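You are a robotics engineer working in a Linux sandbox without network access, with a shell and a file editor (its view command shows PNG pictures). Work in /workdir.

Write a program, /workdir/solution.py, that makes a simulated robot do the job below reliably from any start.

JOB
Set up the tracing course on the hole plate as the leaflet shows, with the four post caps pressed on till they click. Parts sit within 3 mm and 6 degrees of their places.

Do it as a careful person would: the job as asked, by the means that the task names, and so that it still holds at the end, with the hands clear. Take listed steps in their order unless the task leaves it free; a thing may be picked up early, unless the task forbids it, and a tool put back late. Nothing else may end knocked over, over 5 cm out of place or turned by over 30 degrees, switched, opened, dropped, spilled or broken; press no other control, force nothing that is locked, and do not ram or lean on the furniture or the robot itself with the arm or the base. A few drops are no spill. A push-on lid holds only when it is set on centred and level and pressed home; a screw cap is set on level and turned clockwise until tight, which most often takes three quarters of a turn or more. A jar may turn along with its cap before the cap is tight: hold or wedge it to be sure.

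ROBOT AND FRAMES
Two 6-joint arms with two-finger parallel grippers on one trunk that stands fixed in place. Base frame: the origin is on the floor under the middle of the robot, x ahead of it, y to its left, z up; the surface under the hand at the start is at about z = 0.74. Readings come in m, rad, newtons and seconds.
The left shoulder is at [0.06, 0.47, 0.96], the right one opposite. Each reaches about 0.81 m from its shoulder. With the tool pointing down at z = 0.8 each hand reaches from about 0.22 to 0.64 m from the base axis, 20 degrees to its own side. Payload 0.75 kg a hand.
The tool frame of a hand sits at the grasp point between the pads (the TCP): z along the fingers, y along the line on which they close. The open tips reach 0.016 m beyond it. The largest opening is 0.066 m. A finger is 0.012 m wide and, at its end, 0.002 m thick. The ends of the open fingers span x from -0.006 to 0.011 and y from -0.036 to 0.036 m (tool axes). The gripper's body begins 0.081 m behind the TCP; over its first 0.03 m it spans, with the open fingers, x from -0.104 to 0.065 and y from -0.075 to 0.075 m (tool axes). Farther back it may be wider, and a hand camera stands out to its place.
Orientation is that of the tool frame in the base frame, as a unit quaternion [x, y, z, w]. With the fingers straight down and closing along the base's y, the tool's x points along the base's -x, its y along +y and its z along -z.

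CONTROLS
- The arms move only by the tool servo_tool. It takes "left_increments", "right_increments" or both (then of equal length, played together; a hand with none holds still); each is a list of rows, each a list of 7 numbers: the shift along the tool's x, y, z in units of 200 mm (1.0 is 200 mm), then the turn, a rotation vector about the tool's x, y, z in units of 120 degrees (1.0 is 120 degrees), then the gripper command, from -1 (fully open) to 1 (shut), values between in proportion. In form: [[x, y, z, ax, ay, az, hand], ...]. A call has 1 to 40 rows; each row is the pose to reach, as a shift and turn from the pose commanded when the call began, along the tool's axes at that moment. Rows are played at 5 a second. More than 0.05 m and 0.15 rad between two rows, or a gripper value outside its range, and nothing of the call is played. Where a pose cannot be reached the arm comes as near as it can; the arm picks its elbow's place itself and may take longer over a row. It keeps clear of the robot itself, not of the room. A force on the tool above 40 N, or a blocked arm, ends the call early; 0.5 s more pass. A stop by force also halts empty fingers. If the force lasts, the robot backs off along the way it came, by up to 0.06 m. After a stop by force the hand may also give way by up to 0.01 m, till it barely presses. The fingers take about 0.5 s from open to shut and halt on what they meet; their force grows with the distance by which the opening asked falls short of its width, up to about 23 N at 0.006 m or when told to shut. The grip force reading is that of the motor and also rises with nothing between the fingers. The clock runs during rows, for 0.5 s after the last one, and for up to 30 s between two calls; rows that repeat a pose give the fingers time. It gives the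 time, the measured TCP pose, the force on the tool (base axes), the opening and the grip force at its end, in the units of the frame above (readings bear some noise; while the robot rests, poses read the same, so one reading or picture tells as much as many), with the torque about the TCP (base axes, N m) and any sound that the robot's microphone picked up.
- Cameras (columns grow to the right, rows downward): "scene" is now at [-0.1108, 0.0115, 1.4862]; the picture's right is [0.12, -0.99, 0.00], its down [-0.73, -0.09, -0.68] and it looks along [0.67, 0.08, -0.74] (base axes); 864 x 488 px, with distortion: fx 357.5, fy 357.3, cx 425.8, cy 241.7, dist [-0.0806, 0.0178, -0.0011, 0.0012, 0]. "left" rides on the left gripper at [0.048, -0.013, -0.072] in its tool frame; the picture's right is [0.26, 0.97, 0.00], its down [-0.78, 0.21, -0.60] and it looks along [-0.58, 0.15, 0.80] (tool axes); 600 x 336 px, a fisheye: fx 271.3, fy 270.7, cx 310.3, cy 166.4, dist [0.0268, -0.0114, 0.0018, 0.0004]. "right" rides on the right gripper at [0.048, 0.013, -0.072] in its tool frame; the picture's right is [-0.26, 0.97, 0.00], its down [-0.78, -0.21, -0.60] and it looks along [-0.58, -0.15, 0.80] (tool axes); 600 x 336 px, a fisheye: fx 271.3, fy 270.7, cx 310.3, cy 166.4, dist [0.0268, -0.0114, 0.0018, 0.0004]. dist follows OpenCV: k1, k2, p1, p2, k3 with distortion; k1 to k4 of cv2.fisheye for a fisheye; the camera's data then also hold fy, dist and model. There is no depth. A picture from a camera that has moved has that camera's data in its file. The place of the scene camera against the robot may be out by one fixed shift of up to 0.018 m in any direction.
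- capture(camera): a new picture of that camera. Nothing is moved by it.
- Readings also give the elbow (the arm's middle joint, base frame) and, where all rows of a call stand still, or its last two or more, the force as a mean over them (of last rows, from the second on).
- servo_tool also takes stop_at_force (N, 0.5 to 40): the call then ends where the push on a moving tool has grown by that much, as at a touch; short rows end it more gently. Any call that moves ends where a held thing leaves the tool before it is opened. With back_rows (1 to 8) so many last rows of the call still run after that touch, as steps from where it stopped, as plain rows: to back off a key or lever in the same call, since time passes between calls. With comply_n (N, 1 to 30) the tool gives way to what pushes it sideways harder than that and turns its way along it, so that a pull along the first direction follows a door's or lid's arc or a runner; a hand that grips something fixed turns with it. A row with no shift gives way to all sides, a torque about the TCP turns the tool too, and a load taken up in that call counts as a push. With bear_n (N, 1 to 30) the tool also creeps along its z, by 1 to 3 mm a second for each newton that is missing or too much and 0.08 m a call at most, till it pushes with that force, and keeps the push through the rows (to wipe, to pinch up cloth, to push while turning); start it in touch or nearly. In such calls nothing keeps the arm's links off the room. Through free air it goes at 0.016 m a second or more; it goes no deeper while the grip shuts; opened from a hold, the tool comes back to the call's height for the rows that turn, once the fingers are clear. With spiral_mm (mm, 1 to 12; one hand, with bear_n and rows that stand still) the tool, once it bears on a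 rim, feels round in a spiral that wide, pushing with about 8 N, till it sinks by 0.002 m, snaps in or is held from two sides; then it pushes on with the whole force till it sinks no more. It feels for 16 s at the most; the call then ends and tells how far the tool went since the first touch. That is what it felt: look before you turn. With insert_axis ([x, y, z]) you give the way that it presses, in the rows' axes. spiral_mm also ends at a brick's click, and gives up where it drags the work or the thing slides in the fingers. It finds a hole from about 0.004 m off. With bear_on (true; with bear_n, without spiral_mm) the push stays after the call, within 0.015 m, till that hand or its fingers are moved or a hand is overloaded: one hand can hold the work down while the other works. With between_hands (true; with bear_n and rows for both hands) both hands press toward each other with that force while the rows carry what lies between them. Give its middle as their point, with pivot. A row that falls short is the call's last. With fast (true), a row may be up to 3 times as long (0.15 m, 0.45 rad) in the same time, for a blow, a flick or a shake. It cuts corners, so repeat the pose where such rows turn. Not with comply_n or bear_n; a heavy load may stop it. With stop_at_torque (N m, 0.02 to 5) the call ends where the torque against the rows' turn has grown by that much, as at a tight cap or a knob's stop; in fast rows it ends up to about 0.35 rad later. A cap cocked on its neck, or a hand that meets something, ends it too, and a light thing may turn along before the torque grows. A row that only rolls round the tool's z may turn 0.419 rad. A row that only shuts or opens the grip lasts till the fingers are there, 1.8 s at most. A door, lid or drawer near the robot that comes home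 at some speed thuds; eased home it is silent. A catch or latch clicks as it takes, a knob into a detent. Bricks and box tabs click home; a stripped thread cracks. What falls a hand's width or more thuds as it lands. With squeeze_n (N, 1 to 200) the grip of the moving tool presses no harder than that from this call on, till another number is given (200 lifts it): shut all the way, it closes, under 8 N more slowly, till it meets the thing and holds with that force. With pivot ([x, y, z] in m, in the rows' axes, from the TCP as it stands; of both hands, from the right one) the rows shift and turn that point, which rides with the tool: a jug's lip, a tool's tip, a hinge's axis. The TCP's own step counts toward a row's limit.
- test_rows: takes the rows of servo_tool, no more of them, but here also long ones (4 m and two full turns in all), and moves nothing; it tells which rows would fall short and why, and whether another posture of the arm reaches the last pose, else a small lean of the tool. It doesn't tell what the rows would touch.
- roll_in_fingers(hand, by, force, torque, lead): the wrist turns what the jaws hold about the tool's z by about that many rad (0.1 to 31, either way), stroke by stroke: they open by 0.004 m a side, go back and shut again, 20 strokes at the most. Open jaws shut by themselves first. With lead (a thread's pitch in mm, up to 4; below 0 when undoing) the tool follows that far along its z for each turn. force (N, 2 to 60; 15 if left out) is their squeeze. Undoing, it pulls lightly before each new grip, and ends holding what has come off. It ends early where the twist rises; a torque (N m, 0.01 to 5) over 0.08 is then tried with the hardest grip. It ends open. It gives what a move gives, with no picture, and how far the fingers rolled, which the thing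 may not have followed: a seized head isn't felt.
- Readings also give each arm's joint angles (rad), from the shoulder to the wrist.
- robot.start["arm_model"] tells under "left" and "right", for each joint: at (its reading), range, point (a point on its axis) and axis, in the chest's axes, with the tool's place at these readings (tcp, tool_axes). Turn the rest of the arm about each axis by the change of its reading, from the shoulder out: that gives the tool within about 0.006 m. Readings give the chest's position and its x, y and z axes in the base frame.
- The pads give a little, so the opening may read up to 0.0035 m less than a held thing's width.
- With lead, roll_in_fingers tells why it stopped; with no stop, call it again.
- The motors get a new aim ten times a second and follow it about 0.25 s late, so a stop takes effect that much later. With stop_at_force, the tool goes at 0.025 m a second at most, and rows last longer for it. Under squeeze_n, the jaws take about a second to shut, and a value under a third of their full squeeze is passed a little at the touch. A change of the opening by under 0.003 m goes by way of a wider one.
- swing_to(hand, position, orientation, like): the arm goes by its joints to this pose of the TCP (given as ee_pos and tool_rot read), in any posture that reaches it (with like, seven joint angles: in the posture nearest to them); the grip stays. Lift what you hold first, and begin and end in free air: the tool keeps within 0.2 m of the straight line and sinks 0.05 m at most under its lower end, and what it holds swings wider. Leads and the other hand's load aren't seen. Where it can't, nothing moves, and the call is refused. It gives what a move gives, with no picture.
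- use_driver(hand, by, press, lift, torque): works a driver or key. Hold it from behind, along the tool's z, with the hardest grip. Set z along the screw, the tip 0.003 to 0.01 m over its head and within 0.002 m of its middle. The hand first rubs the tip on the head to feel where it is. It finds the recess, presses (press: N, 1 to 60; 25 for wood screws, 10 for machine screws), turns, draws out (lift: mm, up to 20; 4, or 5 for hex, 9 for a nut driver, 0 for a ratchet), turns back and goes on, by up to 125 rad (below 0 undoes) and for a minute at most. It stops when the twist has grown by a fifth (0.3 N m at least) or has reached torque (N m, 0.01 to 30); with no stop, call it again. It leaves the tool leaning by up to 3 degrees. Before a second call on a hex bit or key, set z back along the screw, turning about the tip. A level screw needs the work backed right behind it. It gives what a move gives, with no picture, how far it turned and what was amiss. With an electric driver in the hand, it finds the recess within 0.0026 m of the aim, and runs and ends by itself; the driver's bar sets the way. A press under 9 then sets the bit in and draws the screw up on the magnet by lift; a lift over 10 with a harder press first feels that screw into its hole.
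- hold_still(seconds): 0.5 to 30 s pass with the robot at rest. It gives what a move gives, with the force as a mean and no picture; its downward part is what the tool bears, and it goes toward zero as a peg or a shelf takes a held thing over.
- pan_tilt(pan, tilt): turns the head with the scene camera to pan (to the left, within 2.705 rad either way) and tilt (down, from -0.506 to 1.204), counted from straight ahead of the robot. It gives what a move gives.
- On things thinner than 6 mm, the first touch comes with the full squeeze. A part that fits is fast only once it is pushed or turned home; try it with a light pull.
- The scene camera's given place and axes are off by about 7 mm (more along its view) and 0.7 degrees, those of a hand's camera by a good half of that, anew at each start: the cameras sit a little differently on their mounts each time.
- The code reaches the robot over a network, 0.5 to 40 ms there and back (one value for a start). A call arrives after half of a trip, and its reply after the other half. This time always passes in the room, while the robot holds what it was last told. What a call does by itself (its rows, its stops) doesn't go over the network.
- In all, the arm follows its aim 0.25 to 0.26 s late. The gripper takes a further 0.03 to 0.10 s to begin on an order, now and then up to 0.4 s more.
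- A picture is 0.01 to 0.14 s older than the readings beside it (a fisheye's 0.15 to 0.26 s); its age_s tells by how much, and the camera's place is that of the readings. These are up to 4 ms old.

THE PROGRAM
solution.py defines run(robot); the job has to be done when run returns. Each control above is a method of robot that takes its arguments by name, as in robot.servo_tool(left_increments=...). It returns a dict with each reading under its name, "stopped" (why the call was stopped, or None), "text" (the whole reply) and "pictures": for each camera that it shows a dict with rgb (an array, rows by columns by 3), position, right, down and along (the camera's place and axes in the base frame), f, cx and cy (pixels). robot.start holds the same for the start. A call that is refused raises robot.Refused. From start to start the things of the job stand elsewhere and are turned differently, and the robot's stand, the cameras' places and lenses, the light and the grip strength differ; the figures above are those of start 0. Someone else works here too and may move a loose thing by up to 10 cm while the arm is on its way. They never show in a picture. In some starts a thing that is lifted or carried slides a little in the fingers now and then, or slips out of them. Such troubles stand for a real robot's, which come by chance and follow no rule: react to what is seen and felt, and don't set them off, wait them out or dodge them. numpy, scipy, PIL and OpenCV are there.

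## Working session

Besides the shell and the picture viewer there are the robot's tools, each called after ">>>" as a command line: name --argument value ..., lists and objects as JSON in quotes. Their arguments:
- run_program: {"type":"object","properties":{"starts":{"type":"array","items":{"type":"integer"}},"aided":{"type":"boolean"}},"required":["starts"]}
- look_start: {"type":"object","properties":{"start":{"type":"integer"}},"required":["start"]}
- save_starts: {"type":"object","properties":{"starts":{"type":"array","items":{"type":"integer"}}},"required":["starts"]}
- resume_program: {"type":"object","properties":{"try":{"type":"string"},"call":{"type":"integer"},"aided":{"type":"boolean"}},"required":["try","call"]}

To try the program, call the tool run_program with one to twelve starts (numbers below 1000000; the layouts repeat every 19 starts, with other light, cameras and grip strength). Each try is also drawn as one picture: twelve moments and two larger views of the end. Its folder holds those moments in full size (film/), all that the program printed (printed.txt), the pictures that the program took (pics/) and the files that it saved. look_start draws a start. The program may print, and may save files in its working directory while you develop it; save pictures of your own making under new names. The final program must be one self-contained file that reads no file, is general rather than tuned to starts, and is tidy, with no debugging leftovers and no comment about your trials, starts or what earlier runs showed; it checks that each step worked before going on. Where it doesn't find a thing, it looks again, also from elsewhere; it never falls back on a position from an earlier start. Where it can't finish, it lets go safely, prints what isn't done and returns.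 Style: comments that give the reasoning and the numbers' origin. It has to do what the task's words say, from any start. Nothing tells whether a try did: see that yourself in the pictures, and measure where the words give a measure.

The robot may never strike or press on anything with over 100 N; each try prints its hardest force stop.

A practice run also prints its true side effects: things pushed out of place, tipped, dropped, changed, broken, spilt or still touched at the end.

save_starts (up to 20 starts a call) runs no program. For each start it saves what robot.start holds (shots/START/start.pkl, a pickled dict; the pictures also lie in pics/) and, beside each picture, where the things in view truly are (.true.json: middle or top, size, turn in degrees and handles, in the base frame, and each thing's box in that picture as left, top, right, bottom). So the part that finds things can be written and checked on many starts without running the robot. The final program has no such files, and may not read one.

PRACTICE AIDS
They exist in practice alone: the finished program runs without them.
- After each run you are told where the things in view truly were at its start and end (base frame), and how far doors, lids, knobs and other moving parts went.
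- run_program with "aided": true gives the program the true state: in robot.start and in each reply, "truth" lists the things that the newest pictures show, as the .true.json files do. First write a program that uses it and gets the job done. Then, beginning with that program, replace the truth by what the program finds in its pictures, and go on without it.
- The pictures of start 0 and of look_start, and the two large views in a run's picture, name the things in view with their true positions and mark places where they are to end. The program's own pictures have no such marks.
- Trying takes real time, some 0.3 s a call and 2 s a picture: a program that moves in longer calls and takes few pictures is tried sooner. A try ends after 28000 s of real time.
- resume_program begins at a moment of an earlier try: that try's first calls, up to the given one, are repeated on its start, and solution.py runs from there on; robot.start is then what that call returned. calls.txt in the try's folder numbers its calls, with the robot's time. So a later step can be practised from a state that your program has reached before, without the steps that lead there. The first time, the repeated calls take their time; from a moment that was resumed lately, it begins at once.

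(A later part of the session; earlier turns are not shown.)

```bash
cd /workdir/dev && cat src/00_head.py src/10_geom.py src/20_view.py src/30_plate.py src/35_shapes.py
```

```text
"""Set up the tracing course on the hole plate."""
import copy
import itertools
import re

import cv2
import numpy as np
from scipy.ndimage import gaussian_filter
from scipy.optimize import least_squares
from scipy.spatial import ConvexHull, cKDTree
from scipy.spatial.transform import Rotation

MM = 0.001
DEG = np.pi / 180
UP = np.array([0.0, 0.0, 1.0])
TABLE_Z = 0.74
DECK_Z = 0.762          # top of the hole plate and of both part boards (22 mm thick)


# ---------------------------------------------------------------- geometry

def unit(v):
    v = np.asarray(v, float)
    return v / (np.linalg.norm(v, axis=-1, keepdims=True) + 1e-12)


def rot_y(a):
    c, s = np.cos(a), np.sin(a)
    return np.array([[c, 0, s], [0, 1, 0], [-s, 0, c]])


def rot_z(a):
    c, s = np.cos(a), np.sin(a)
    return np.array([[c, -s, 0], [s, c, 0], [0, 0, 1]])


def rot_vec(v):
    return cv2.Rodrigues(np.asarray(v, float))[0]


def vec_of(rot):
    return Rotation.from_matrix(rot).as_rotvec()


def wrap(a):
    return (a + np.pi) % (2 * np.pi) - np.pi


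def heading(v):
    return np.arctan2(v[1], v[0])


class Pose:
    """A frame: its origin p and its axes, the columns of R."""

    def __init__(self, p=(0, 0, 0), R=None):
        self.p = np.array(p, float)
        self.R = np.eye(3) if R is None else np.array(R, float)

    def __mul__(self, other):
        return Pose(self.p + self.R @ other.p, self.R @ other.R)

    def inv(self):
        return Pose(-self.R.T @ self.p, self.R.T)

    def to_world(self, points):
        return np.asarray(points, float) @ self.R.T + self.p

    def to_local(self, points):
        return (np.asarray(points, float) - self.p) @ self.R

    def shifted(self, by):
        return Pose(self.p + by, self.R)

    def nudged(self, x):
        """Shifted by x[:3] and turned about its own origin by x[3:], both in the parent's axes."""
        return Pose(self.p + x[:3], rot_vec(x[3:]) @ self.R)

    def towards(self, other, share):
        turn = rot_vec(share * vec_of(self.R.T @ other.R))
        return Pose(self.p + share * (other.p - self.p), self.R @ turn)


def tool_axes(yaw, tilt):
    """Fingers down, their ends leaning by tilt towards the heading yaw; the camera trails."""
    return rot_z(yaw) @ rot_y(-tilt) @ np.diag([-1.0, 1.0, -1.0])


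# ---------------------------------------------------------------- kinematics
# Link lengths: robot.start["arm_model"] with all joints turned back to zero. The arms are
# mirror images, so the waist and both rolls count the other way on the left.

SIDES = {'left': -1.0, 'right': 1.0}
UPPER_ARM = np.array([0.0595, 0.0, 0.3])
FOREARM = 0.3
HAND = 0.1998
JOINT_LOW = np.array([-3.054, -1.815, 0.035, -3.054, -1.832, -3.054])
JOINT_HIGH = np.array([3.054, 1.2217, 3.106, 3.054, 2.199, 3.054])


def shoulder(side):
    return np.array([0.06, -0.47 * SIDES[side], 0.96])


def joint_frames(side, q):
    """Elbow, wrist, the six joint axes and the tool's pose."""
    s = SIDES[side]
    waist = rot_z(s * q[0])
    upper = waist @ rot_y(q[1])
    fore = upper @ rot_y(q[2])
    rolled = fore @ rot_z(s * q[3])
    tool = rolled @ rot_y(q[4]) @ rot_z(s * q[5])
    elbow = shoulder(side) + upper @ UPPER_ARM
    wrist = elbow + FOREARM * fore[:, 2]
    axes = np.array([s * UP, waist[:, 1], waist[:, 1], s * fore[:, 2], rolled[:, 1], s * tool[:, 2]])
    return elbow, wrist, axes, Pose(wrist + HAND * tool[:, 2], tool)


def forward(side, q):
    return joint_frames(side, q)[3]


def jacobian(side, q, point=None):
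    """Shift of a point on the tool (the TCP by default) and turn of the tool, per joint."""
    elbow, wrist, axes, tool = joint_frames(side, q)
    pivots = np.array([shoulder(side), shoulder(side), elbow, wrist, wrist, wrist])
    return np.vstack([np.cross(axes, (tool.p if point is None else point) - pivots).T, axes.T])


def inverse(side, pose):
    """Joint angles with the elbow up and the wrist bent forward; None beyond the arm's length."""
    s = SIDES[side]
    wrist = pose.p - HAND * pose.R[:, 2] - shoulder(side)
    upper, crank = np.linalg.norm(UPPER_ARM), np.arctan2(UPPER_ARM[0], UPPER_ARM[2])
    cos_bend = (wrist @ wrist - upper ** 2 - FOREARM ** 2) / (2 * upper * FOREARM)
    if abs(cos_bend) > 1:
        return None
    bend = np.arccos(cos_bend)
    waist = heading(wrist)
    lift = (np.arctan2(np.hypot(wrist[0], wrist[1]), wrist[2]) - crank
            - np.arctan2(FOREARM * np.sin(bend), upper + FOREARM * np.cos(bend)))
    w = (rot_z(waist) @ rot_y(lift + bend + crank)).T @ pose.R
    return np.array([s * waist, lift, bend + crank, s * np.arctan2(w[1, 2], w[0, 2]),
                     np.arccos(np.clip(w[2, 2], -1, 1)), s * np.arctan2(w[2, 1], -w[2, 0])])
# ---------------------------------------------------------------- pictures

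# log(red / green) and log(blue / green) of each material under white light, then their tolerances.
COLOURS = {'red': (1.1, -0.08, 0.5, 0.25), 'green': (-0.85, -0.53, 0.5, 0.3), 'blue': (-0.48, 0.62, 0.3, 0.35),
           'orange': (0.52, -1.25, 0.18, 0.55), 'brass': (0.25, -0.95, 0.15, 0.48), 'wood': (0.18, -0.3, 0.11, 0.15),
           'steel': (0.03, -0.04, 0.11, 0.17), 'polished steel': (0.075, -0.12, 0.12, 0.2), 'black': (0, 0, 0.2, 0.25)}


def white_of(picture):
    """A camera's colour cast: the table, plate and walls that fill its picture are grey."""
    pixels = np.asarray(picture['rgb'], np.float32)[::3, ::3].reshape(-1, 3)
    top = pixels.max(axis=1)
    greys = pixels[(np.ptp(pixels, axis=1) < 0.25 * top) & (top > 80) & (top < 240)]
    return np.median(greys / greys[:, 1:2], axis=0) if len(greys) else np.ones(3, np.float32)


def given_camera(picture):
    axes = np.stack([picture['right'], picture['down'], picture['along']], axis=1)
    return Pose(picture['position'], Rotation.from_matrix(axes).as_matrix())


class View:
    """A picture with its lens and our best knowledge of where it was taken from."""

    def __init__(self, picture, pose, white=1.0):
        self.rgb = np.asarray(picture['rgb'], np.float32) / white
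        self.colours = {}                                   # the last one worked out
        self.pose = pose
        self.fisheye = picture['model'] == 'fisheye'
        self.dist = np.array(picture['dist'], float)
        self.focal = np.array([picture['f'], picture['fy']], float)
        self.centre = np.array([picture['cx'], picture['cy']], float)
        self.grey = self.rgb.mean(axis=2)
        smooth = cv2.GaussianBlur(self.rgb, (0, 0), 0.6)
        level = 32 * (cv2.GaussianBlur(self.grey, (0, 0), 5)[..., None] + 25)
        self.slope_x, self.slope_y = (cv2.Scharr(smooth, -1, *order) / level for order in ((1, 0), (0, 1)))
        self.free = np.ones(self.grey.shape, np.uint8)      # pixels that show the room
        if self.fisheye:
            # The lens's image circle ends about 300 px from the middle of the picture.
            rows, cols = np.indices(self.grey.shape)
            self.free[np.hypot(cols - cols.mean(), rows - rows.mean()) > 288] = 0

    def project(self, points, pose=None):
        x, y, z = np.moveaxis((pose or self.pose).to_local(points), -1, 0)
        k = self.dist
        if self.fisheye:
            r = np.hypot(x, y) + 1e-12
            t = np.arctan2(r, z)
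            t2 = np.minimum(t * t, 2.5)
            scale = t * (1 + t2 * (k[0] + t2 * (k[1] + t2 * (k[2] + t2 * k[3])))) / r
            a, b = x * scale, y * scale
        else:
            x, y = x / np.maximum(z, 1e-3), y / np.maximum(z, 1e-3)
            r2 = x * x + y * y
            scale = 1 + r2 * (k[0] + r2 * (k[1] + r2 * k[4]))
            a = x * scale + 2 * k[2] * x * y + k[3] * (r2 + 2 * x * x)
            b = y * scale + k[2] * (r2 + 2 * y * y) + 2 * k[3] * x * y
        return np.stack([a, b], axis=-1) * self.focal + self.centre

    def rays(self, pixels):
        pixels = np.asarray(pixels, float).reshape(-1, 1, 2)
        lens = np.array([[self.focal[0], 0, self.centre[0]], [0, self.focal[1], self.centre[1]], [0, 0, 1]])
        undistort = cv2.fisheye.undistortPoints if self.fisheye else cv2.undistortPoints
        flat = undistort(pixels, lens, self.dist).reshape(-1, 2)
        return unit(np.c_[flat, np.ones(len(flat))]) @ self.pose.R.T

    def on_level(self, pixels, z):
        """Where the pixels' rays meet the level plane at height z."""
        rays = self.rays(pixels)
        return self.pose.p + rays * ((z - self.pose.p[2]) / np.minimum(rays[:, 2], -1e-3))[:, None]

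    def shows(self, pixels):
        return sample(self.free, pixels, cv2.INTER_NEAREST) > 0

    def colour(self, name):
        """How much (0 to 1) each pixel looks like this material."""
        if name not in self.colours:
            red, green, blue = cv2.split(np.log(cv2.GaussianBlur(self.rgb, (0, 0), 0.6) + 8))
            u, v, u_range, v_range = COLOURS[name]
            like = 1 / (1 + (((red - green - u) / u_range) ** 2 + ((blue - green - v) / v_range) ** 2) ** 2)
            if name == 'black':     # black parts have a third of the table's brightness, steel in shadow 0.6
                like /= 1 + (self.grey / (0.52 * np.median(self.grey[self.free > 0]) + 1)) ** 8
            self.colours.clear()
            self.colours[name] = like.astype(np.float32)
        return self.colours[name]

    def patches(self, name):
        """Like colour, but steel counts only where it stands out from the greys around it."""
        if 'steel' not in name:
            return self.colour(name)
        around = cv2.medianBlur(np.uint8(np.clip(self.rgb, 0, 255)), 61)
        change = np.abs(np.log((cv2.GaussianBlur(self.rgb, (0, 0), 1) + 8) / (around + np.float32(8)))).max(axis=2)
        return cv2.dilate(np.clip(change / 0.2, 0, 1), disc(1)) * self.colour(name)


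def sample(image, pixels, mode=cv2.INTER_LINEAR):
    """The image's values at pixels of any shape [..., 2]; zero outside it."""
    shape = pixels.shape[:-1]
    flat = np.clip(pixels.reshape(-1, 2), -1e4, 1e4).astype(np.float32)
    count = len(flat)
    flat = np.pad(flat, ((0, -count % 512 if count else 512), (0, 0))).reshape(-1, 512, 2)
    values = cv2.remap(image, flat, None, mode)
    return values.reshape(-1, *image.shape[2:])[:count].reshape(*shape, *image.shape[2:])


def level_grid(x_range, y_range, z, step):
    x, y = np.meshgrid(np.arange(*x_range, step), np.arange(*y_range, step), indexing='ij')
    return np.stack([x, y, np.full_like(x, z)], axis=-1)


def disc(radius):
    return cv2.getStructuringElement(cv2.MORPH_ELLIPSE, (2 * radius + 1, 2 * radius + 1))


# ---------------------------------------------------------------- the hole plate
# Plate frame: origin in the middle of its top, x from column A to F, y from row 1 to 4.
# The holes are 40 mm apart and the orange name bar lies along row 1.

HOLES = {column + row: np.array([(i - 2.5) * 0.04, (j - 1.5) * 0.04, 0.0])
         for i, column in enumerate('ABCDEF') for j, row in enumerate('1234')}
HOLE_POINTS = np.array(list(HOLES.values()))
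NAME_BAR = level_grid((-0.05, 0.051), (-0.084, -0.073), 5 * MM, 5 * MM).reshape(-1, 3)


def spot_darkness(grey, radius):
    """How much darker (0 to 1) each pixel is than its surroundings, for spots under that radius."""
    around = cv2.morphologyEx(grey, cv2.MORPH_CLOSE, disc(radius))
    return (around - grey) / (around + 10)


def find_plate(view):
    """The plate in a picture of the whole bench, by its pattern of holes; None if not seen."""
    step = 2 * MM
    grid = level_grid((0.15, 0.85), (-0.45, 0.45), DECK_Z, step)
    dark = spot_darkness(sample(view.grey, view.project(grid)), 5)
    spots = np.clip(cv2.GaussianBlur(dark, (0, 0), 1.5) - cv2.GaussianBlur(dark, (0, 0), 5), -0.1, 0.1)
    best = (-np.inf, None, None)
    for yaw in np.arange(0, 180, 2) * DEG:
        pattern = np.zeros((141, 141), np.float32)
        cells = np.round((HOLE_POINTS @ rot_z(yaw).T)[:, :2] / step).astype(int) + 70
        pattern[cells[:, 0], cells[:, 1]] = 1 / len(cells)
        score = cv2.filter2D(spots, -1, pattern, borderType=cv2.BORDER_CONSTANT)
        at = np.unravel_index(score.argmax(), score.shape)
        if score[at] > best[0]:
            best = (score[at], grid[at], yaw)
    if best[0] < 0.035:
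        return None
    return Pose(best[1], rot_z(best[2]))


def right_way_round(views, plate):
    """The holes look the same from both sides; the name bar tells which row is the first."""
    plates = [plate * Pose(R=rot_z(turn)) for turn in (0, np.pi)]
    orange = [sum(sample(view.colour('orange'), view.project(way.to_world(NAME_BAR))).sum() for view in views)
              for way in plates]
    return plates[int(np.argmax(orange))]


def dark_spots(view):
    """Middles of the small round dark patches: candidates for holes."""
    grey = cv2.GaussianBlur(view.grey, (0, 0), 0.7)
    mask = (spot_darkness(grey, 18 if view.fisheye else 4) > 0.28) & (view.free > 0)
    _, _, stats, middles = cv2.connectedComponentsWithStats(mask.astype(np.uint8))
    area, box = stats[:, 4], stats[:, 2] * stats[:, 3]
    return middles[(area > 3) & (area < 1200) & (area > 0.5 * box)]


def camera_from_points(view, start, points, pixels, shift=0.03, turn=0.1):
    """The camera's pose that puts the points on the pixels, kept near start where they leave it open."""
    spread = np.repeat([shift, turn], 3)

    def residuals(x):
        return np.r_[(view.project(points, start.nudged(x * spread)) - pixels).ravel() / 0.3, x]

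    return start.nudged(least_squares(residuals, np.zeros(6), loss='soft_l1', max_nfev=25).x * spread)


def hole_middles(view, camera, plate):
    """Indices of the holes that show as whole rings near their expected places, and their pixels."""
    angles = np.linspace(0, 2 * np.pi, 24, endpoint=False)
    spokes = np.c_[np.cos(angles), np.sin(angles), 0 * angles]
    radii = np.linspace(2 * MM, 8 * MM, 31)
    circle = np.c_[spokes[:, :2], np.ones(len(spokes))]
    pixels = view.project(plate.to_world(HOLE_POINTS[:, None, None] + spokes[:, None] * radii[:, None]), camera)
    greys = sample(view.grey, pixels, cv2.INTER_CUBIC)
    found, middles = [], []
    for k in np.nonzero(view.shows(pixels).all(axis=(1, 2)))[0]:
        rise = np.maximum(np.diff(greys[k], axis=1), 0) ** 2
        edge = rise @ ((radii[1:] + radii[:-1]) / 2) / (rise.sum(axis=1) + 1e-9)
        fit = np.linalg.lstsq(circle, edge, rcond=None)[0]
        is_dark = np.mean(greys[k][:, :5]) < 0.8 * np.percentile(greys[k][:, -3:], 20)
        if is_dark and np.std(circle @ fit - edge) < 0.35 * MM and abs(fit[2] - 4.6 * MM) < 0.8 * MM:
            found.append(k)
            middles.append(HOLE_POINTS[k] + [fit[0], fit[1], 0])
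    return np.array(found, int), view.project(plate.to_world(np.reshape(middles, (-1, 3))), camera)


def match_holes(view, plate, reach):
    """The plate's holes in a picture, if they lie within reach of where they are expected.

    Returns their indices, their pixels and the camera's pose that they imply, or None.
    """
    spots = dark_spots(view)
    if len(spots) < 4:
        return None
    holes = plate.to_world(HOLE_POINTS)
    flat = view.on_level(spots, DECK_Z)
    shifts = (flat[:, None] - holes[None]).reshape(-1, 3)
    shifts = shifts[np.linalg.norm(shifts, axis=1) < reach]
    # Every pairing of a spot with a hole proposes a shift; the best supported ones are tried out.
    votes = np.exp(-np.sum((shifts[:, None] - shifts[None]) ** 2, axis=2) / (5 * MM) ** 2).sum(axis=1)
    best, tried = None, []
    for shift in shifts[np.argsort(-votes)]:
        if len(tried) == 6:
            break
        if any(np.linalg.norm(shift - other) < 15 * MM for other in tried):
            continue
        tried.append(shift)
        camera = view.pose.shifted(-shift)
        for limit in (8 * MM, 8 * MM, 4 * MM, 2 * MM):
            gaps = np.linalg.norm(view.project(holes, camera)[:, None] - spots[None], axis=2)
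            near = gaps.min(axis=1) < limit * view.focal[0] / np.linalg.norm(holes - camera.p, axis=1) + 0.5
            if near.sum() < 4:
                break
            camera = camera_from_points(view, camera, holes[near], spots[gaps.argmin(axis=1)][near])
        else:
            if best is None or near.sum() > best[0]:
                best = (near.sum(), camera)
    if best is None:
        return None
    camera = best[1]
    # The pattern repeats, so it may have been matched a row or column off: count the spots on it.
    cells = plate.to_local(camera.to_world(view.pose.to_local(flat)))[:, :2] / 0.04 + [2.5, 1.5]
    cells = np.round(cells[np.abs(cells - np.round(cells)).max(axis=1) < 0.08])
    steps = sorted(np.ndindex(5, 5), key=lambda step: np.abs(np.subtract(step, 2)).sum())
    counts = [np.all((cells + step - 2 >= 0) & (cells + step - 2 <= [5, 3]), axis=1).sum() for step in steps]
    if max(counts) > counts[0] + 1:
        camera = camera.shifted(plate.R[:, :2] @ np.subtract(steps[int(np.argmax(counts))], 2) * 0.04)
    for _ in range(2):
        found, pixels = hole_middles(view, camera, plate)
        if len(found) < 4:
            return None
        camera = camera_from_points(view, view.pose, holes[found], pixels)
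    good = np.linalg.norm(view.project(holes[found], camera) - pixels, axis=1) < 0.8
    return (found[good], pixels[good], camera) if good.sum() >= 4 else None


def plate_through(view, plate, holes, pixels, shift, turn):
    """The plate, lying level, that has these holes on these pixels; shift and turn say how far it may be from plate."""
    model = plate.to_world(HOLE_POINTS[holes])
    gaps = (view.on_level(pixels, DECK_Z) - model)[:, :2]
    middle = model.mean(axis=0)
    swirl = np.cross(UP, model - middle)[:, :2]
    noise = (0.3 * MM) ** 2
    angle = np.sum(swirl * gaps) / (np.sum(swirl ** 2) + noise / turn ** 2)
    move = np.r_[gaps.sum(axis=0) / (len(gaps) + noise / shift ** 2), 0]
    return Pose(middle + move, rot_z(angle)) * Pose(-middle) * plate


def plate_in(view, plate, reach):
    """The plate where a hand's picture shows it; None if it is not within reach of plate.

    Two holes just where they are expected are proof enough; else at least four must be matched.
    """
    found, pixels = hole_middles(view, view.pose, plate)
    for _ in range(2):
        if len(found) >= 2:
            seen = plate_through(view, plate, found, pixels, 3 * MM, 1 * DEG)
            found, pixels = hole_middles(view, view.pose, seen)
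    if len(found) >= 2:
        seen = plate_through(view, plate, found, pixels, 3 * MM, 1 * DEG)
        if np.median(np.linalg.norm(view.on_level(pixels, DECK_Z) - seen.to_world(HOLE_POINTS[found]), axis=1)) < 0.8 * MM:
            return seen
    match = match_holes(view, plate, reach)
    if match is None:
        return None
    for _ in range(2):
        plate = plate_through(view, plate, match[0], match[1], reach, 10 * DEG)
    return plate


def plate_close_up(view, plate):
    """The plate as this very picture has it, and the holes that show; play in the gears allows a little."""
    camera = view.pose
    for _ in range(2):
        found, pixels = hole_middles(view, camera, plate)
        if len(found):
            camera = camera_from_points(view, view.pose, plate.to_world(HOLE_POINTS[found]), pixels, 1.2 * MM, 0.2 * DEG)
    return view.pose * camera.inv() * plate, found


# ---------------------------------------------------------------- shapes

class Shape:
    """A solid made of convex pieces, each given by its corners."""

    def __init__(self, pieces):
        self.pieces = pieces
        self.hulls = [ConvexHull(piece) for piece in pieces]
        faces = [np.unique(hull.equations.round(6), axis=0) for hull in self.hulls]
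        self.faces = np.concatenate(faces)
        self.first_faces = np.cumsum([0] + [len(some) for some in faces[:-1]])

    def skin(self, spacing):
        """Points about this far apart along all edges."""
        points = [np.concatenate(self.pieces)]
        for hull in self.hulls:
            ends = hull.points[np.concatenate([hull.simplices[:, pair] for pair in ([0, 1], [1, 2], [0, 2])])]
            shares = np.linspace(0, 1, int(2 * np.ptp(hull.points, axis=0).max() / spacing) + 2)[:, None, None]
            points.append((ends[:, 0] * (1 - shares) + ends[:, 1] * shares).reshape(-1, 3))
        points = np.concatenate(points)
        return points[np.unique(np.round(points / spacing), axis=0, return_index=True)[1]]

    def distance(self, points):
        """A lower bound of each point's distance from the solid; negative inside."""
        heights = points @ self.faces[:, :3].T + self.faces[:, 3]
        return np.maximum.reduceat(heights, self.first_faces, axis=1).min(axis=1)

    def hides(self, points, eye):
        """Whether the solid stands between each point and the eye."""
        here = points @ self.faces[:, :3].T + self.faces[:, 3] + 0.08 * MM
        rise = (eye - points) @ self.faces[:, :3].T + 1e-12
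        enters = np.maximum.reduceat(np.where(rise < 0, -here / rise, 0), self.first_faces, axis=1)
        leaves = np.minimum.reduceat(np.where(rise > 0, -here / rise, 1), self.first_faces, axis=1)
        return (np.maximum(enters, 0) < leaves).any(axis=1)


def lathe(*profiles, count=24):
    """Convex pieces of a round part, each from a profile of (radius, height) pairs in mm."""
    angles = np.linspace(0, 2 * np.pi, count, endpoint=False)
    return [np.concatenate([np.c_[r * np.cos(angles), r * np.sin(angles), np.full(count, z)] for r, z in profile]) * MM
            for profile in profiles]


def ball_profile(radius, height, count=9):
    return [(radius * np.sin(a), height - radius * np.cos(a)) for a in np.linspace(0.2, np.pi - 0.2, count)]


def slab(length, width, bottom, top, corner):
    """A box with rounded upright edges, in mm."""
    rim = [(sx * (length / 2 - corner + corner * np.cos(a)), sy * (width / 2 - corner + corner * np.sin(a)))
           for sx in (-1, 1) for sy in (-1, 1) for a in np.linspace(0, np.pi / 2, 4)]
    return np.array([(x, y, z) for x, y in rim for z in (bottom, top)]) * MM


def sections(*levels):
    """The corners of a convex piece given by rectangles (x range, y range, z) in mm."""
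    return np.array([(a, b, z) for x, y, z in levels for a in x for b in y]) * MM


# The hand in the tool's frame, from pictures that the other hand took of it.
FINGER = [sections(((0.3, 7.7), (0, 1.5), 15.4), ((-15, 14.5), (2.8, 19.5), -22)),
          sections(((-15, 18), (3, 25), -21), ((-19, 23), (3.5, 32), -29), ((-27, 28), (5, 31), -52),
                   ((-19, 19), (7, 30), -75))]
HAND_BODY = [sections(((-24, 24), (-78, 78), -73), ((-24, 24), (-78, 78), -102)),                   # rail
             sections(((20, 60), (-26, 26), -66), ((20, 65), (-26, 26), -94)),                      # camera
             sections(((-104, -85), (-27, 27), -91), ((-111, -36), (-27, 27), -114), ((-95, -36), (-27, 27), -137)),
             sections(((-40, 30), (-28, 28), -86), ((-40, 30), (-28, 28), -230))]                   # wrist
HAND_CORNERS = np.concatenate(HAND_BODY)
PAD = np.array([3.5, 0, 9.5]) * MM      # middle of the pads


def inward(tool):
    """The shift that takes the hand's body out of the room kept free round the trunk, and off any side wall.

    The bench may stand in a corner, so a hand goes only 0.2 m farther out than its shoulder.
    """
    x, y, z = tool.to_world(HAND_CORNERS).T
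    ahead = 0.178 - np.min(x + 2 * np.maximum(z - 0.97, 0))
    return np.array([max(ahead, 0), max(-0.67 - y.min(), 0) + min(0.67 - y.max(), 0), 0])


def within_reach(side, pose):
    """The pose, moved as far as it takes to stay in the room and to keep the elbow a little bent."""
    pose = pose.shifted(inward(pose))
    wrist = pose.p - HAND * pose.R[:, 2] - shoulder(side)
    beyond = np.hypot(*wrist[:2]) - np.sqrt(max(0.602 ** 2 - wrist[2] ** 2, 0))
    return pose.shifted(-max(beyond, 0) * unit(wrist * [1, 1, 0]))


def fingers(gap):
    return [(piece + [0, gap / 2, 0]) * [1, sign, 1] for piece in FINGER for sign in (-1, 1)]


def paint(view, pieces, pose):
    """The pixels that these convex pieces cover."""
    mask = np.zeros(view.grey.shape, np.uint8)
    for piece in pieces:
        corners = pose.to_world(piece)
        if view.pose.to_local(corners)[:, 2].max() > 0:
            hull = cv2.convexHull(np.clip(view.project(corners), -2000, 2000).astype(np.float32))
            cv2.fillConvexPoly(mask, np.round(hull * 16).astype(np.int32), 1, shift=4)
    return mask


def outline(view, shape, pose, spacing=3.0):
    """Points (part frame) some pixels apart along a shape's visible edges, their pixels and outward normals."""
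    eye = pose.to_local(view.pose.p)
    points, tangents = [], []
    for piece in shape.pieces:
        along = unit(piece.mean(axis=0) - eye)
        across = unit(np.cross(along, [0.3, 0.5, 0.81]))
        ahead = (piece - eye) @ np.c_[across, np.cross(along, across), along]
        flat = (ahead[:, :2] / np.maximum(ahead[:, 2:], 1e-3) * view.focal[0]).astype(np.float32)
        ring = cv2.convexHull(flat, returnPoints=False).ravel()
        ring = np.r_[ring, ring[0]]
        marks = np.r_[0, np.cumsum(np.linalg.norm(np.diff(flat[ring], axis=0), axis=1))]
        at = np.arange(spacing / 2, min(marks[-1], 3000), spacing)
        edge = np.searchsorted(marks, at) - 1
        share = ((at - marks[edge]) / (marks[edge + 1] - marks[edge]))[:, None]
        first, second = piece[ring[edge]], piece[ring[edge + 1]]
        points.append(first * (1 - share) + second * share)
        tangents.append(unit(second - first))
    points, tangents = np.concatenate(points), np.concatenate(tangents)
    visible = ~shape.hides(points, eye)
    points, tangents = points[visible], tangents[visible]
    pixels = view.project(pose.to_world(points))
    run = unit(view.project(pose.to_world(points + 0.1 * MM * tangents)) - pixels)
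    return points, pixels, np.c_[run[:, 1], -run[:, 0]]
```

```bash
cd /workdir/dev && cat src/40_arm.py src/45_calib.py src/52_parts.py
```

```text
# ---------------------------------------------------------------- one arm

OPEN = 0.066
COMPLIANCE = np.array([0.36, 0.27, 0.1, 0.5, 0.5, 0.5]) * DEG       # of each joint, per N m


class Mishap(Exception):
    """Something is not as it was believed to be; the bench has to be looked over again."""


def gravity_load(side, q):
    """Torque of the arm's own weight on each joint (N m), for links of about 0.8 kg."""
    elbow, wrist, axes, tool = joint_frames(side, q)
    base = shoulder(side)
    weights = np.array([0.7 * elbow + 0.3 * base, 0.55 * wrist + 0.45 * elbow, (wrist + tool.p) / 2])
    force = -9.81 * np.outer([0.8, 0.75, 0.85], UP)
    return np.array([axes[j] @ np.cross(weights[first:] - pivot, force[first:]).sum(axis=0) for j, (first, pivot)
                     in enumerate([(0, base), (0, base), (1, elbow), (2, wrist), (2, wrist), (2, wrist)])])


class Calibration:
    """What lies between an arm's motor readings and the true place of its tool and camera."""

    # Joint zeros (the tool is 2 to 6 degrees from its reading), the camera's shift and turn on
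    # its mount (4 mm, 0.4 degrees), and the give of shoulder, elbow and wrist per N m of load.
    SPREAD = np.r_[np.array([1.5, 1.0, 1.0, 3, 3, 3]) * DEG, [4 * MM] * 3, [0.4 * DEG] * 3,
                   np.array([0.05, 0.15, 0.3]) * DEG]

    def __init__(self, side, x=None):
        self.side = side
        self.x = np.zeros(len(self.SPREAD)) if x is None else x
        s = SIDES[side]
        axes = np.array([[-0.26 * s, 0.97, 0], [-0.78, -0.21 * s, -0.6], [-0.58, -0.15 * s, 0.8]]).T
        self.mount = Pose([0.048, 0.013 * s, -0.072], Rotation.from_matrix(axes).as_matrix()).nudged(self.x[6:12])

    def bend(self, load):
        """True minus read joint angles."""
        give = self.x[[12, 12, 13, 14, 14, 14]]
        return self.x[:6] + give * (load - [0, 8.0, 3.5, 0, 0, 0])

    def tool(self, q, load=None):
        return forward(self.side, q + self.bend(gravity_load(self.side, q) if load is None else load))

    def motors(self, pose):
        """The readings at which the tool truly has this pose, or None."""
        q = inverse(self.side, pose)
        return None if q is None else q - self.bend(gravity_load(self.side, q))


class Arm:
    """One arm, moved in true poses. It keeps track of the pose last commanded, to which rows refer."""

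    def __init__(self, robot, side):
        self.robot, self.side = robot, side
        self.cal = Calibration(side)
        self.opening = OPEN                 # the opening last asked for
        self.way = np.zeros(6)              # the direction in which each joint was last driven
        self.stray = np.zeros(6)            # what each joint is expected to lag beyond the usual
        self.yaw_slack = 2 * DEG            # how well fine steps have to keep the tool's heading
        self.load = np.zeros((0, 3))        # points on what the hand holds, in the tool's frame
        self.parked = False
        self.clicked = False                # a click was heard since this was last cleared
        self.white = None
        self.take(robot.start)
        self.commanded = self.read_pose()

    def read_pose(self):
        return Pose(self.reply[self.side + '_ee_pos'],
                    Rotation.from_quat(self.reply[self.side + '_tool_rot']).as_matrix())

    def take(self, reply):
        """Notes a reply. Joint angles come in steps of 1 mrad, so the finer TCP reading refines them."""
        self.reply = reply
        self.clicked |= bool(re.search('heard:.*(snap|click)', reply['text']))
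        q = np.delete(reply[self.side + '_joint angles'], 2)
        read, model = self.read_pose(), forward(self.side, q)
        weight = 1 / np.repeat([0.12 * MM, 0.0008], 3)
        system = np.vstack([jacobian(self.side, q) * weight[:, None], np.eye(6) / 0.0005])
        gap = np.r_[read.p - model.p, vec_of(read.R @ model.R.T)] * weight
        self.q = q + np.linalg.lstsq(system, np.r_[gap, np.zeros(6)], rcond=None)[0]

    @property
    def tool(self):
        return self.cal.tool(self.q)

    @property
    def gap(self):
        return self.reply[self.side + '_opening']

    def lag(self, q, way):
        """Reading minus command of joints that are driven in the direction way (0: left at rest).

        The joints sag and have friction, both growing with their load. The figures were measured
        by stepping each joint to and fro; a nearly straight elbow shows less friction.
        """
        load = gravity_load(self.side, q)
        sag = np.array([0, 0.15 * load[1], 0.17 * load[2], 0.28 * load[3], 0.03 + 0.3 * load[4], 0])
        bent = np.clip((q[2] - 0.5) / 0.8, 0.2, 1)
        friction = np.array([0.25, 0.095 * load[1], 0.12 * load[2] * bent, 0.1, 0.1, 0.35])
        return (sag - way * friction) * DEG

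    def extra_lag(self):
        return self.q - inverse(self.side, self.commanded) - self.lag(self.q, self.way)

    def drive(self, poses, opening=None):
        """Plays commanded poses as rows. A stop, a lost load or a row that falls short raises Mishap."""
        self.opening = self.opening if opening is None else opening
        grip = float(np.clip(1 - 2 * self.opening / OPEN, -1, 1))
        for first in range(0, len(poses), 40):
            steps = [self.commanded.inv() * pose for pose in poses[first:first + 40]]
            rows = [[*map(float, step.p / 0.2), *map(float, vec_of(step.R) / (120 * DEG)), grip] for step in steps]
            self.take(self.robot.servo_tool(**{self.side + '_increments': rows}))
            self.commanded = poses[first:first + 40][-1]
            if self.reply['stopped']:
                self.commanded = self.read_pose()
                raise Mishap(f"the {self.side} arm was stopped: {self.reply['stopped']}")
            if 'out of reach' in self.reply['text']:
                self.commanded = forward(self.side, self.q - self.lag(self.q, self.way))
                raise Mishap(f'the {self.side} arm fell short')

    def command(self, joints, opening=None):
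        """Commands these joint angles one after the other, in rows within the robot's limits."""
        poses, last = [], self.commanded
        for q in joints:
            pose = forward(self.side, np.clip(q, JOINT_LOW + 0.002, JOINT_HIGH - 0.002))
            step = last.inv() * pose
            count = int(max(np.linalg.norm(step.p) / 0.048, np.linalg.norm(vec_of(step.R)) / 0.145)) + 1
            poses += [last.towards(pose, (k + 1) / count) for k in range(count)]
            last = pose
        self.drive(poses, opening)

    def follow(self, joints, opening=None):
        """Drives through these motor angles, each command led by the lag its joint will have."""
        commands, at = [], self.q
        for q in joints:
            self.way = np.where(np.abs(q - at) > 0.04 * DEG, np.sign(q - at), 0)
            at = np.where(self.way != 0, q, at)
            commands.append(q - self.lag(q, self.way))
        self.command(commands, opening)

    def motors(self, pose):
        q = self.cal.motors(within_reach(self.side, pose))
        if q is None:
            raise Mishap(f'a pose is beyond the {self.side} arm')
        return q

    def line(self, goal, step=0.03):
        """Moves the tool straight to a true pose; it arrives within a few millimetres."""
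        start = self.tool
        count = int(max(np.linalg.norm(goal.p - start.p) / step,
                        np.linalg.norm(vec_of(start.R.T @ goal.R)) / 0.1)) + 1
        self.follow([self.motors(start.towards(goal, (k + 1) / count)) for k in range(count)])

    def miss(self, goal, point):
        """The shift of a point of the tool, and the turn, that are still wanting to a goal (base axes)."""
        tool = self.tool
        return np.r_[goal.to_world(point) - tool.to_world(point), vec_of(goal.R @ tool.R.T)]

    def bearing(self):
        """The force (N) with which a tool that is being let down bears, by how the shoulder is held back."""
        return (self.extra_lag() - self.stray)[1] / (COMPLIANCE[1] * jacobian(self.side, self.q)[2, 1])

    def nudge(self, goal, point, drop, force=0.0, stir=0.0):
        """One fine step: a point of the tool goes down by drop and sideways to its place at the goal.

        Waist and elbow stick and slip by millimetres, so they are left to rest on their friction.
        The shoulder gives the height and only ever goes down, so its friction stays the same. The
        wrist has almost none and does the steering, at a third of a degree of tilt per millimetre.
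        force is what the tool bears already; the wrist gives way under it. With stir, the wrist
        circles the point that far on the way, which shakes a hole's rim off the tip of a stem.
        """
        care = np.array([0.2 * MM, 0.2 * MM, 0.5 * MM, 1.5 * DEG, 1.5 * DEG, self.yaw_slack])
        slopes = jacobian(self.side, self.q + self.cal.x[:6], self.tool.to_world(point))
        miss = self.miss(goal, point)
        step = np.zeros(6)
        miss[2] = -drop
        if drop > 0:
            step[1] = max(np.linalg.lstsq(slopes[:, [1, 3, 4, 5]] / care[:, None], miss / care, rcond=None)[0][0], 0)
        rest = [0, 1, 3, 4, 5]
        left = miss - slopes[:, 1] * step[1] * (force < 2)
        step[3:] = np.linalg.lstsq(slopes[rest, 3:] / care[rest, None], left[rest] / care[rest], rcond=None)[0]
        was = self.lag(self.q, self.way)
        self.way = np.where(np.abs(step) > 0.04 * DEG, np.sign(step), 0)
        self.way[1] = 1 if drop > 0 else 0.3
        lag = self.lag(self.q, self.way)
        command = inverse(self.side, self.commanded) + step - (lag - was)
        command[3:] = (self.q + step - lag - self.stray - COMPLIANCE * slopes[2] * force)[3:]
        share = np.linspace(0, 1, 25 if stir else 2)[1:, None]
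        rows = command - step * (1 - share)
        # Three turns of 1.6 s, slow enough for motors that are 0.25 s late. Where the fingers lean,
        # a swing that way would also go up and down, so it is cut short.
        turns = np.exp(6j * np.pi * share) * stir * np.minimum(6 * np.minimum(share, 1 - share), 1)
        axes = self.tool.R
        circle = turns.real * axes[:, 1] + turns.imag * axes[:, 0] / (1 + 5 * abs(axes[2, 0]))
        rows[:, 3:] += circle[:, :2] @ np.linalg.pinv(slopes[[0, 1, 5], 3:])[:, :2].T
        self.command(rows)

    def settle(self, goal, point, slack):
        """Brings a point of the tool, in free air, to within slack of its place at the goal, from above.

        Every call lands about a millimetre off, and 0.6 of that error recurs in the next one.
        """
        for _ in range(3):
            miss = self.miss(goal, point)
            if np.hypot(*miss[:2]) > 3 * MM or not -12 * MM < miss[2] < 2 * slack or np.linalg.norm(miss[3:]) > 2.5 * DEG:
                if miss[2] > -11 * MM:
                    self.line(goal.shifted(13 * MM * UP), 0.01)
                self.line(goal.shifted(6 * MM * UP), 0.01)
            for _ in range(6):
                self.stray = 0.6 * self.extra_lag()
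                miss = self.miss(goal, point)
                if miss[2] > 2 * slack:
                    break
                low_enough = miss[2] > -1.2 * slack
                if low_enough and np.hypot(*miss[:2]) < slack and abs(miss[5]) < 1.3 * self.yaw_slack:
                    return
                self.nudge(goal, point, 0 if low_enough else max(-miss[2] - 1 * MM, 0.8 * MM))

    def lower(self, goal, point, force, step, stir=0.0):
        """Lets the tool down in steps till it is at the goal, a click is heard or it stands with this force."""
        bearing = 0.0
        for _ in range(30):
            left = -self.miss(goal, point)[2]
            if left < 0.5 * MM or self.clicked:
                break
            self.nudge(goal, point, step if bearing > 2 else min(left, step), max(bearing, 0), stir * (bearing > 2.5))
            self.stray[3:] *= 0.6
            bearing = self.bearing()
            if bearing > force and left + self.miss(goal, point)[2] < 1.2 * MM or bearing > force + 6:
                break

    def relax(self):
        """Takes the strain off all joints, so that the hand does not jump when the fingers open."""
        self.way[:] = 0
        self.command([self.q - self.lag(self.q, self.way) - self.stray * [0, 1, 0, 1, 1, 0]])

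    def lowest(self, tool):
        return tool.to_world(np.r_[hand_skin(self.gap), self.load])[:, 2].min()

    def raised(self, tool, height):
        """The pose, lifted till hand and load are above that height."""
        return tool.shifted(max(0.0, height - self.lowest(tool)) * UP)

    def backed_off(self, tool, height):
        """The pose, drawn back along the fingers till hand and load are above that height."""
        return tool.shifted(max(0.0, height - self.lowest(tool)) * tool.R[:, 2] / tool.R[2, 2])

    def travel(self, goal, height, opening=None):
        """Rises to that height and goes by the joints to the goal, or as near above it as that allows."""
        self.parked = False
        if self.lowest(self.tool) < height - 8 * MM:
            self.line(self.raised(self.tool, height), 0.02)
        start, end = self.q, self.motors(self.raised(goal, height))
        count = int(np.max(np.abs(end - start) / [0.06, 0.06, 0.08, 0.12, 0.12, 0.12])) + 1
        joints = [start + (end - start) * (k + 1) / count for k in range(count)]
        for q in joints:
            while self.lowest(forward(self.side, q + self.cal.x[:6])) < height - 5 * MM:
                q[1] -= 0.005
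        self.follow(joints, opening)

    def swing(self, goal):
        """A move by the robot's own planner; it also pins the commanded pose down anew."""
        q = self.motors(goal)
        self.way = np.sign(q - self.q)
        q = q - self.lag(q, self.way)
        pose = forward(self.side, q)
        self.take(self.robot.swing_to(hand=self.side, position=pose.p.tolist(), like=np.insert(q, 2, 0).tolist(),
                                      orientation=Rotation.from_matrix(pose.R).as_quat().tolist()))
        self.commanded = self.read_pose() if self.reply['stopped'] else pose

    def park(self, height):
        """Out of the other arm's way and of the head camera's view."""
        if not self.parked:
            home = Pose([0.33, -0.48 * SIDES[self.side], 1.03], tool_axes(0, 0))
            if self.tool.p[2] < 0.95:
                self.travel(home.shifted(-0.02 * UP), height)
            self.swing(home)
            self.parked = True

    def set_opening(self, opening):
        self.drive([self.commanded], opening)

    def look(self):
        """A picture from the hand, fingers masked out. It is up to 0.26 s old, so the arm rests first."""
        self.take(self.robot.hold_still(seconds=0.5))
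        picture = self.robot.capture(camera=self.side)['pictures'][self.side]
        if self.white is None:
            self.white = white_of(picture)
        view = View(picture, self.tool * self.cal.mount, self.white)
        view.free[cv2.dilate(paint(view, fingers(self.gap), self.tool), disc(4)) > 0] = 0
        return view
# ---------------------------------------------------------------- calibration on the plate

def calibrate(arms, plate, sightings):
    """Fits both arms' calibrations and the plate's place to all holes seen; returns the plate.

    A sighting is (side, motor angles, camera pose in the plate's frame). Play in the gears leaves about
    0.1 degrees per joint unexplained, so each picture counts as one camera pose that good.
    """
    size = len(Calibration.SPREAD)
    sides = list(arms)
    loads = [gravity_load(side, q) for side, q, _ in sightings]
    error = np.repeat([0.45 * MM, 0.12 * DEG], 3)

    def unpack(x):
        cals = {side: Calibration(side, x[k * size:(k + 1) * size] * Calibration.SPREAD)
                for k, side in enumerate(sides)}
        return cals, plate.nudged(np.r_[x[-3:-1] * 0.05, 0, 0, 0, x[-1] * 0.1])

    def residuals(x):
        cals, moved = unpack(x)
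        parts = [x]
        for (side, q, camera), load in zip(sightings, loads):
            model, seen = cals[side].tool(q, load) * cals[side].mount, moved * camera
            parts.append(np.r_[model.p - seen.p, cv2.Rodrigues(model.R @ seen.R.T)[0].ravel()] / error)
        return np.concatenate(parts)

    start = np.r_[np.concatenate([arms[side].cal.x / Calibration.SPREAD for side in sides]), 0, 0, 0]
    cals, plate = unpack(least_squares(residuals, start, loss='soft_l1', f_scale=2.5, max_nfev=15).x)
    for side in sides:
        arms[side].cal = cals[side]
    return plate




# ---------------------------------------------------------------- the parts and the leaflet
# Sizes are in mm and were measured on close-up pictures. A part's frame has its origin in the
# middle of its underside, z up and, for a contour, x along the bar.

class Kind:
    """One sort of part. It has its colour up to the height tinted, most of it about the height middle.

    holds lists where the pads may take it, as (x, height, width there, dislike).
    """

    def __init__(self, name, family, pieces, colour, tinted, middle, width, holds):
        self.name, self.family, self.colour, self.holds = name, family, colour, holds
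        self.tinted, self.middle, self.width = tinted * MM, middle * MM, width * MM
        self.shape = Shape(pieces)
        self.skin = self.shape.skin(4 * MM)
        self.height = self.skin[:, 2].max()
        self.pegged = family in ('pin', 'post')
        self.ends = np.outer([-1, 1] if family == 'contour' else [0], [HOLE_SPAN, 0, 0])    # its peg or holes
        # In a hole the peg does not show.
        self.seated_shape = Shape(pieces[1:]) if self.pegged else self.shape


def heights(width, *best_first):
    return [(0, height, width, 0.12 * rank) for rank, height in enumerate(best_first)]


def pin(name, colour, tinted, middle, *head):
    body = [(9.3, 14), (9.9, 14.6), (9.9, 27.4), (9.3, 28)]
    return Kind(name, 'pin', lathe(PEG_PROFILE, body, *head), colour, tinted, middle, 20, heights(20, 23, 25.5, 21, 27.5))


def contour(name, colour, half_wire):
    """A bar with a hole near each end and a 5 mm wire, symmetric about the middle, on two collars."""
    path = np.array(half_wire + [(-x, z) for x, z in half_wire[-2::-1]])
    knots = [lathe(ball_profile(2.5, z, 4), count=8)[0] + [x * MM, 0, 0] for x, z in path]
    marks = [lathe(profile, count=16)[0] + [side * x * MM, 0, 0] for side in (-1, 1)
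             for x, profile in ((60, [(4.5, 8), (4.5, 8.05)]), (35.5, [(4.3, 8), (4.3, 10)]))]
    wire = [np.concatenate(pair) for pair in zip(knots, knots[1:])]
    # The deeper the fingers reach past the bar and the nearer its middle, the safer it hangs.
    holds = [(x, height, 22, dislike + (x / 25) ** 2) for x in (0, -10, 10, -20, 20)
             for height, dislike in ((1.5, 0), (4, 0.3), (7.5, 1))]
    return Kind(name, 'contour', [slab(142, 22, 0, 8, 7)] + marks + wire, colour, 8.02, 4, 22, holds)


PEG = 14 * MM               # length of the 8 mm peg under each pin and post
HOLE_SPAN = 60 * MM         # from a contour's middle to each of its holes
STEM_TOP = 58 * MM          # of a post above the plate; its shoulder is at 30 mm
PEG_PROFILE = [(3, 0), (4, 1), (4, 14)]
START_CONE = pin('start cone', 'green', 58, 27, [(9, 28), (0.6, 58)])
FINISH_CONE = pin('finish cone', 'red', 58, 27, [(9, 28), (0.6, 58)])
BALL = pin('gauge ball', 'black', 28.1, 19, [(3, 28), (3, 47)], ball_profile(10, 56))
TEACH = pin('teach point', 'brass', 70, 26, [(3.9, 28), (3.9, 53), (0.3, 70)])
POST = Kind('post', 'post', lathe(PEG_PROFILE, [(8.4, 14), (9, 14.6), (9, 43.4), (8.4, 44)],
                                  [(4, 44), (4, 69.5), (3.2, 71.3), (2, 72)]), 'polished steel', 72, 32, 18,
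            heights(18, 33, 38, 27))
ZIGZAG = contour('zigzag contour', 'black', [(35.5, 10), (35.5, 52), (32, 58), (15, 32), (0, 62)])
WAVE = contour('wave contour', 'blue', [(35.5, 10), (35, 32), (30, 52), (22, 59.5), (13, 50), (0, 33)])
ARCH = contour('arch contour', 'red', [(35.5, 10), (35.5, 35), (32, 50), (24, 61), (13, 67.5), (0, 69.5)])
RING = Kind('ring', 'ring', lathe([(9.9, 0), (9.9, 8)], [(4.5, 8), (4.5, 8.05)]), 'steel', 8.02, 4, 20, heights(20, 7.8))
CAP = Kind('cap', 'cap', lathe([(8.9, 0), (8.9, 14), (6.5, 18)]), 'orange', 18, 9, 18, heights(18, 10, 12, 14))


class Step:
    """One part's place: its holes and the height of its underside above the plate."""

    def __init__(self, kind, holes, height):
        self.kind, self.holes, self.height = kind, holes.split(), height * MM
        self.name = f"{kind.name} at {'-'.join(self.holes)}"


# The leaflet in its order. Like parts that follow each other are in one of its pictures.
COURSE = [Step(START_CONE, 'A2', -14), Step(FINISH_CONE, 'F3', -14), Step(BALL, 'D3', -14), Step(TEACH, 'C2', -14),
          *[Step(POST, hole, -14) for hole in ('B1', 'E1', 'B4', 'E4')],
          Step(ZIGZAG, 'B4 E4', 30), Step(WAVE, 'B1 E1', 30), Step(ARCH, 'B1 B4', 38),
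          *[Step(RING, hole, 38) for hole in ('E1', 'E4')],
          *[Step(CAP, hole, 47) for hole in ('B1', 'E1', 'B4', 'E4')]]

PLATE_SIZE = np.array([0.25, 0.18])
BOARD_SIZE = np.array([0.25, 0.21])
BOARD = Shape([slab(*BOARD_SIZE / MM, -22, 0, 5)])


class Part:
    def __init__(self, kind, pose):
        self.kind, self.pose = kind, pose
        self.step = None            # the step of the leaflet that it has been put in place for

    @property
    def middle(self):
        return self.pose.to_world(self.kind.middle * UP)


def is_upright(pose):
    return pose.R[2, 2] > 0.9


def shape_at(kind, pose):
    """What shows of a part at this pose."""
    in_hole = abs(pose.p[2] - (DECK_Z - PEG)) < 4 * MM and is_upright(pose)
    return kind.seated_shape if in_hole else kind.shape
```

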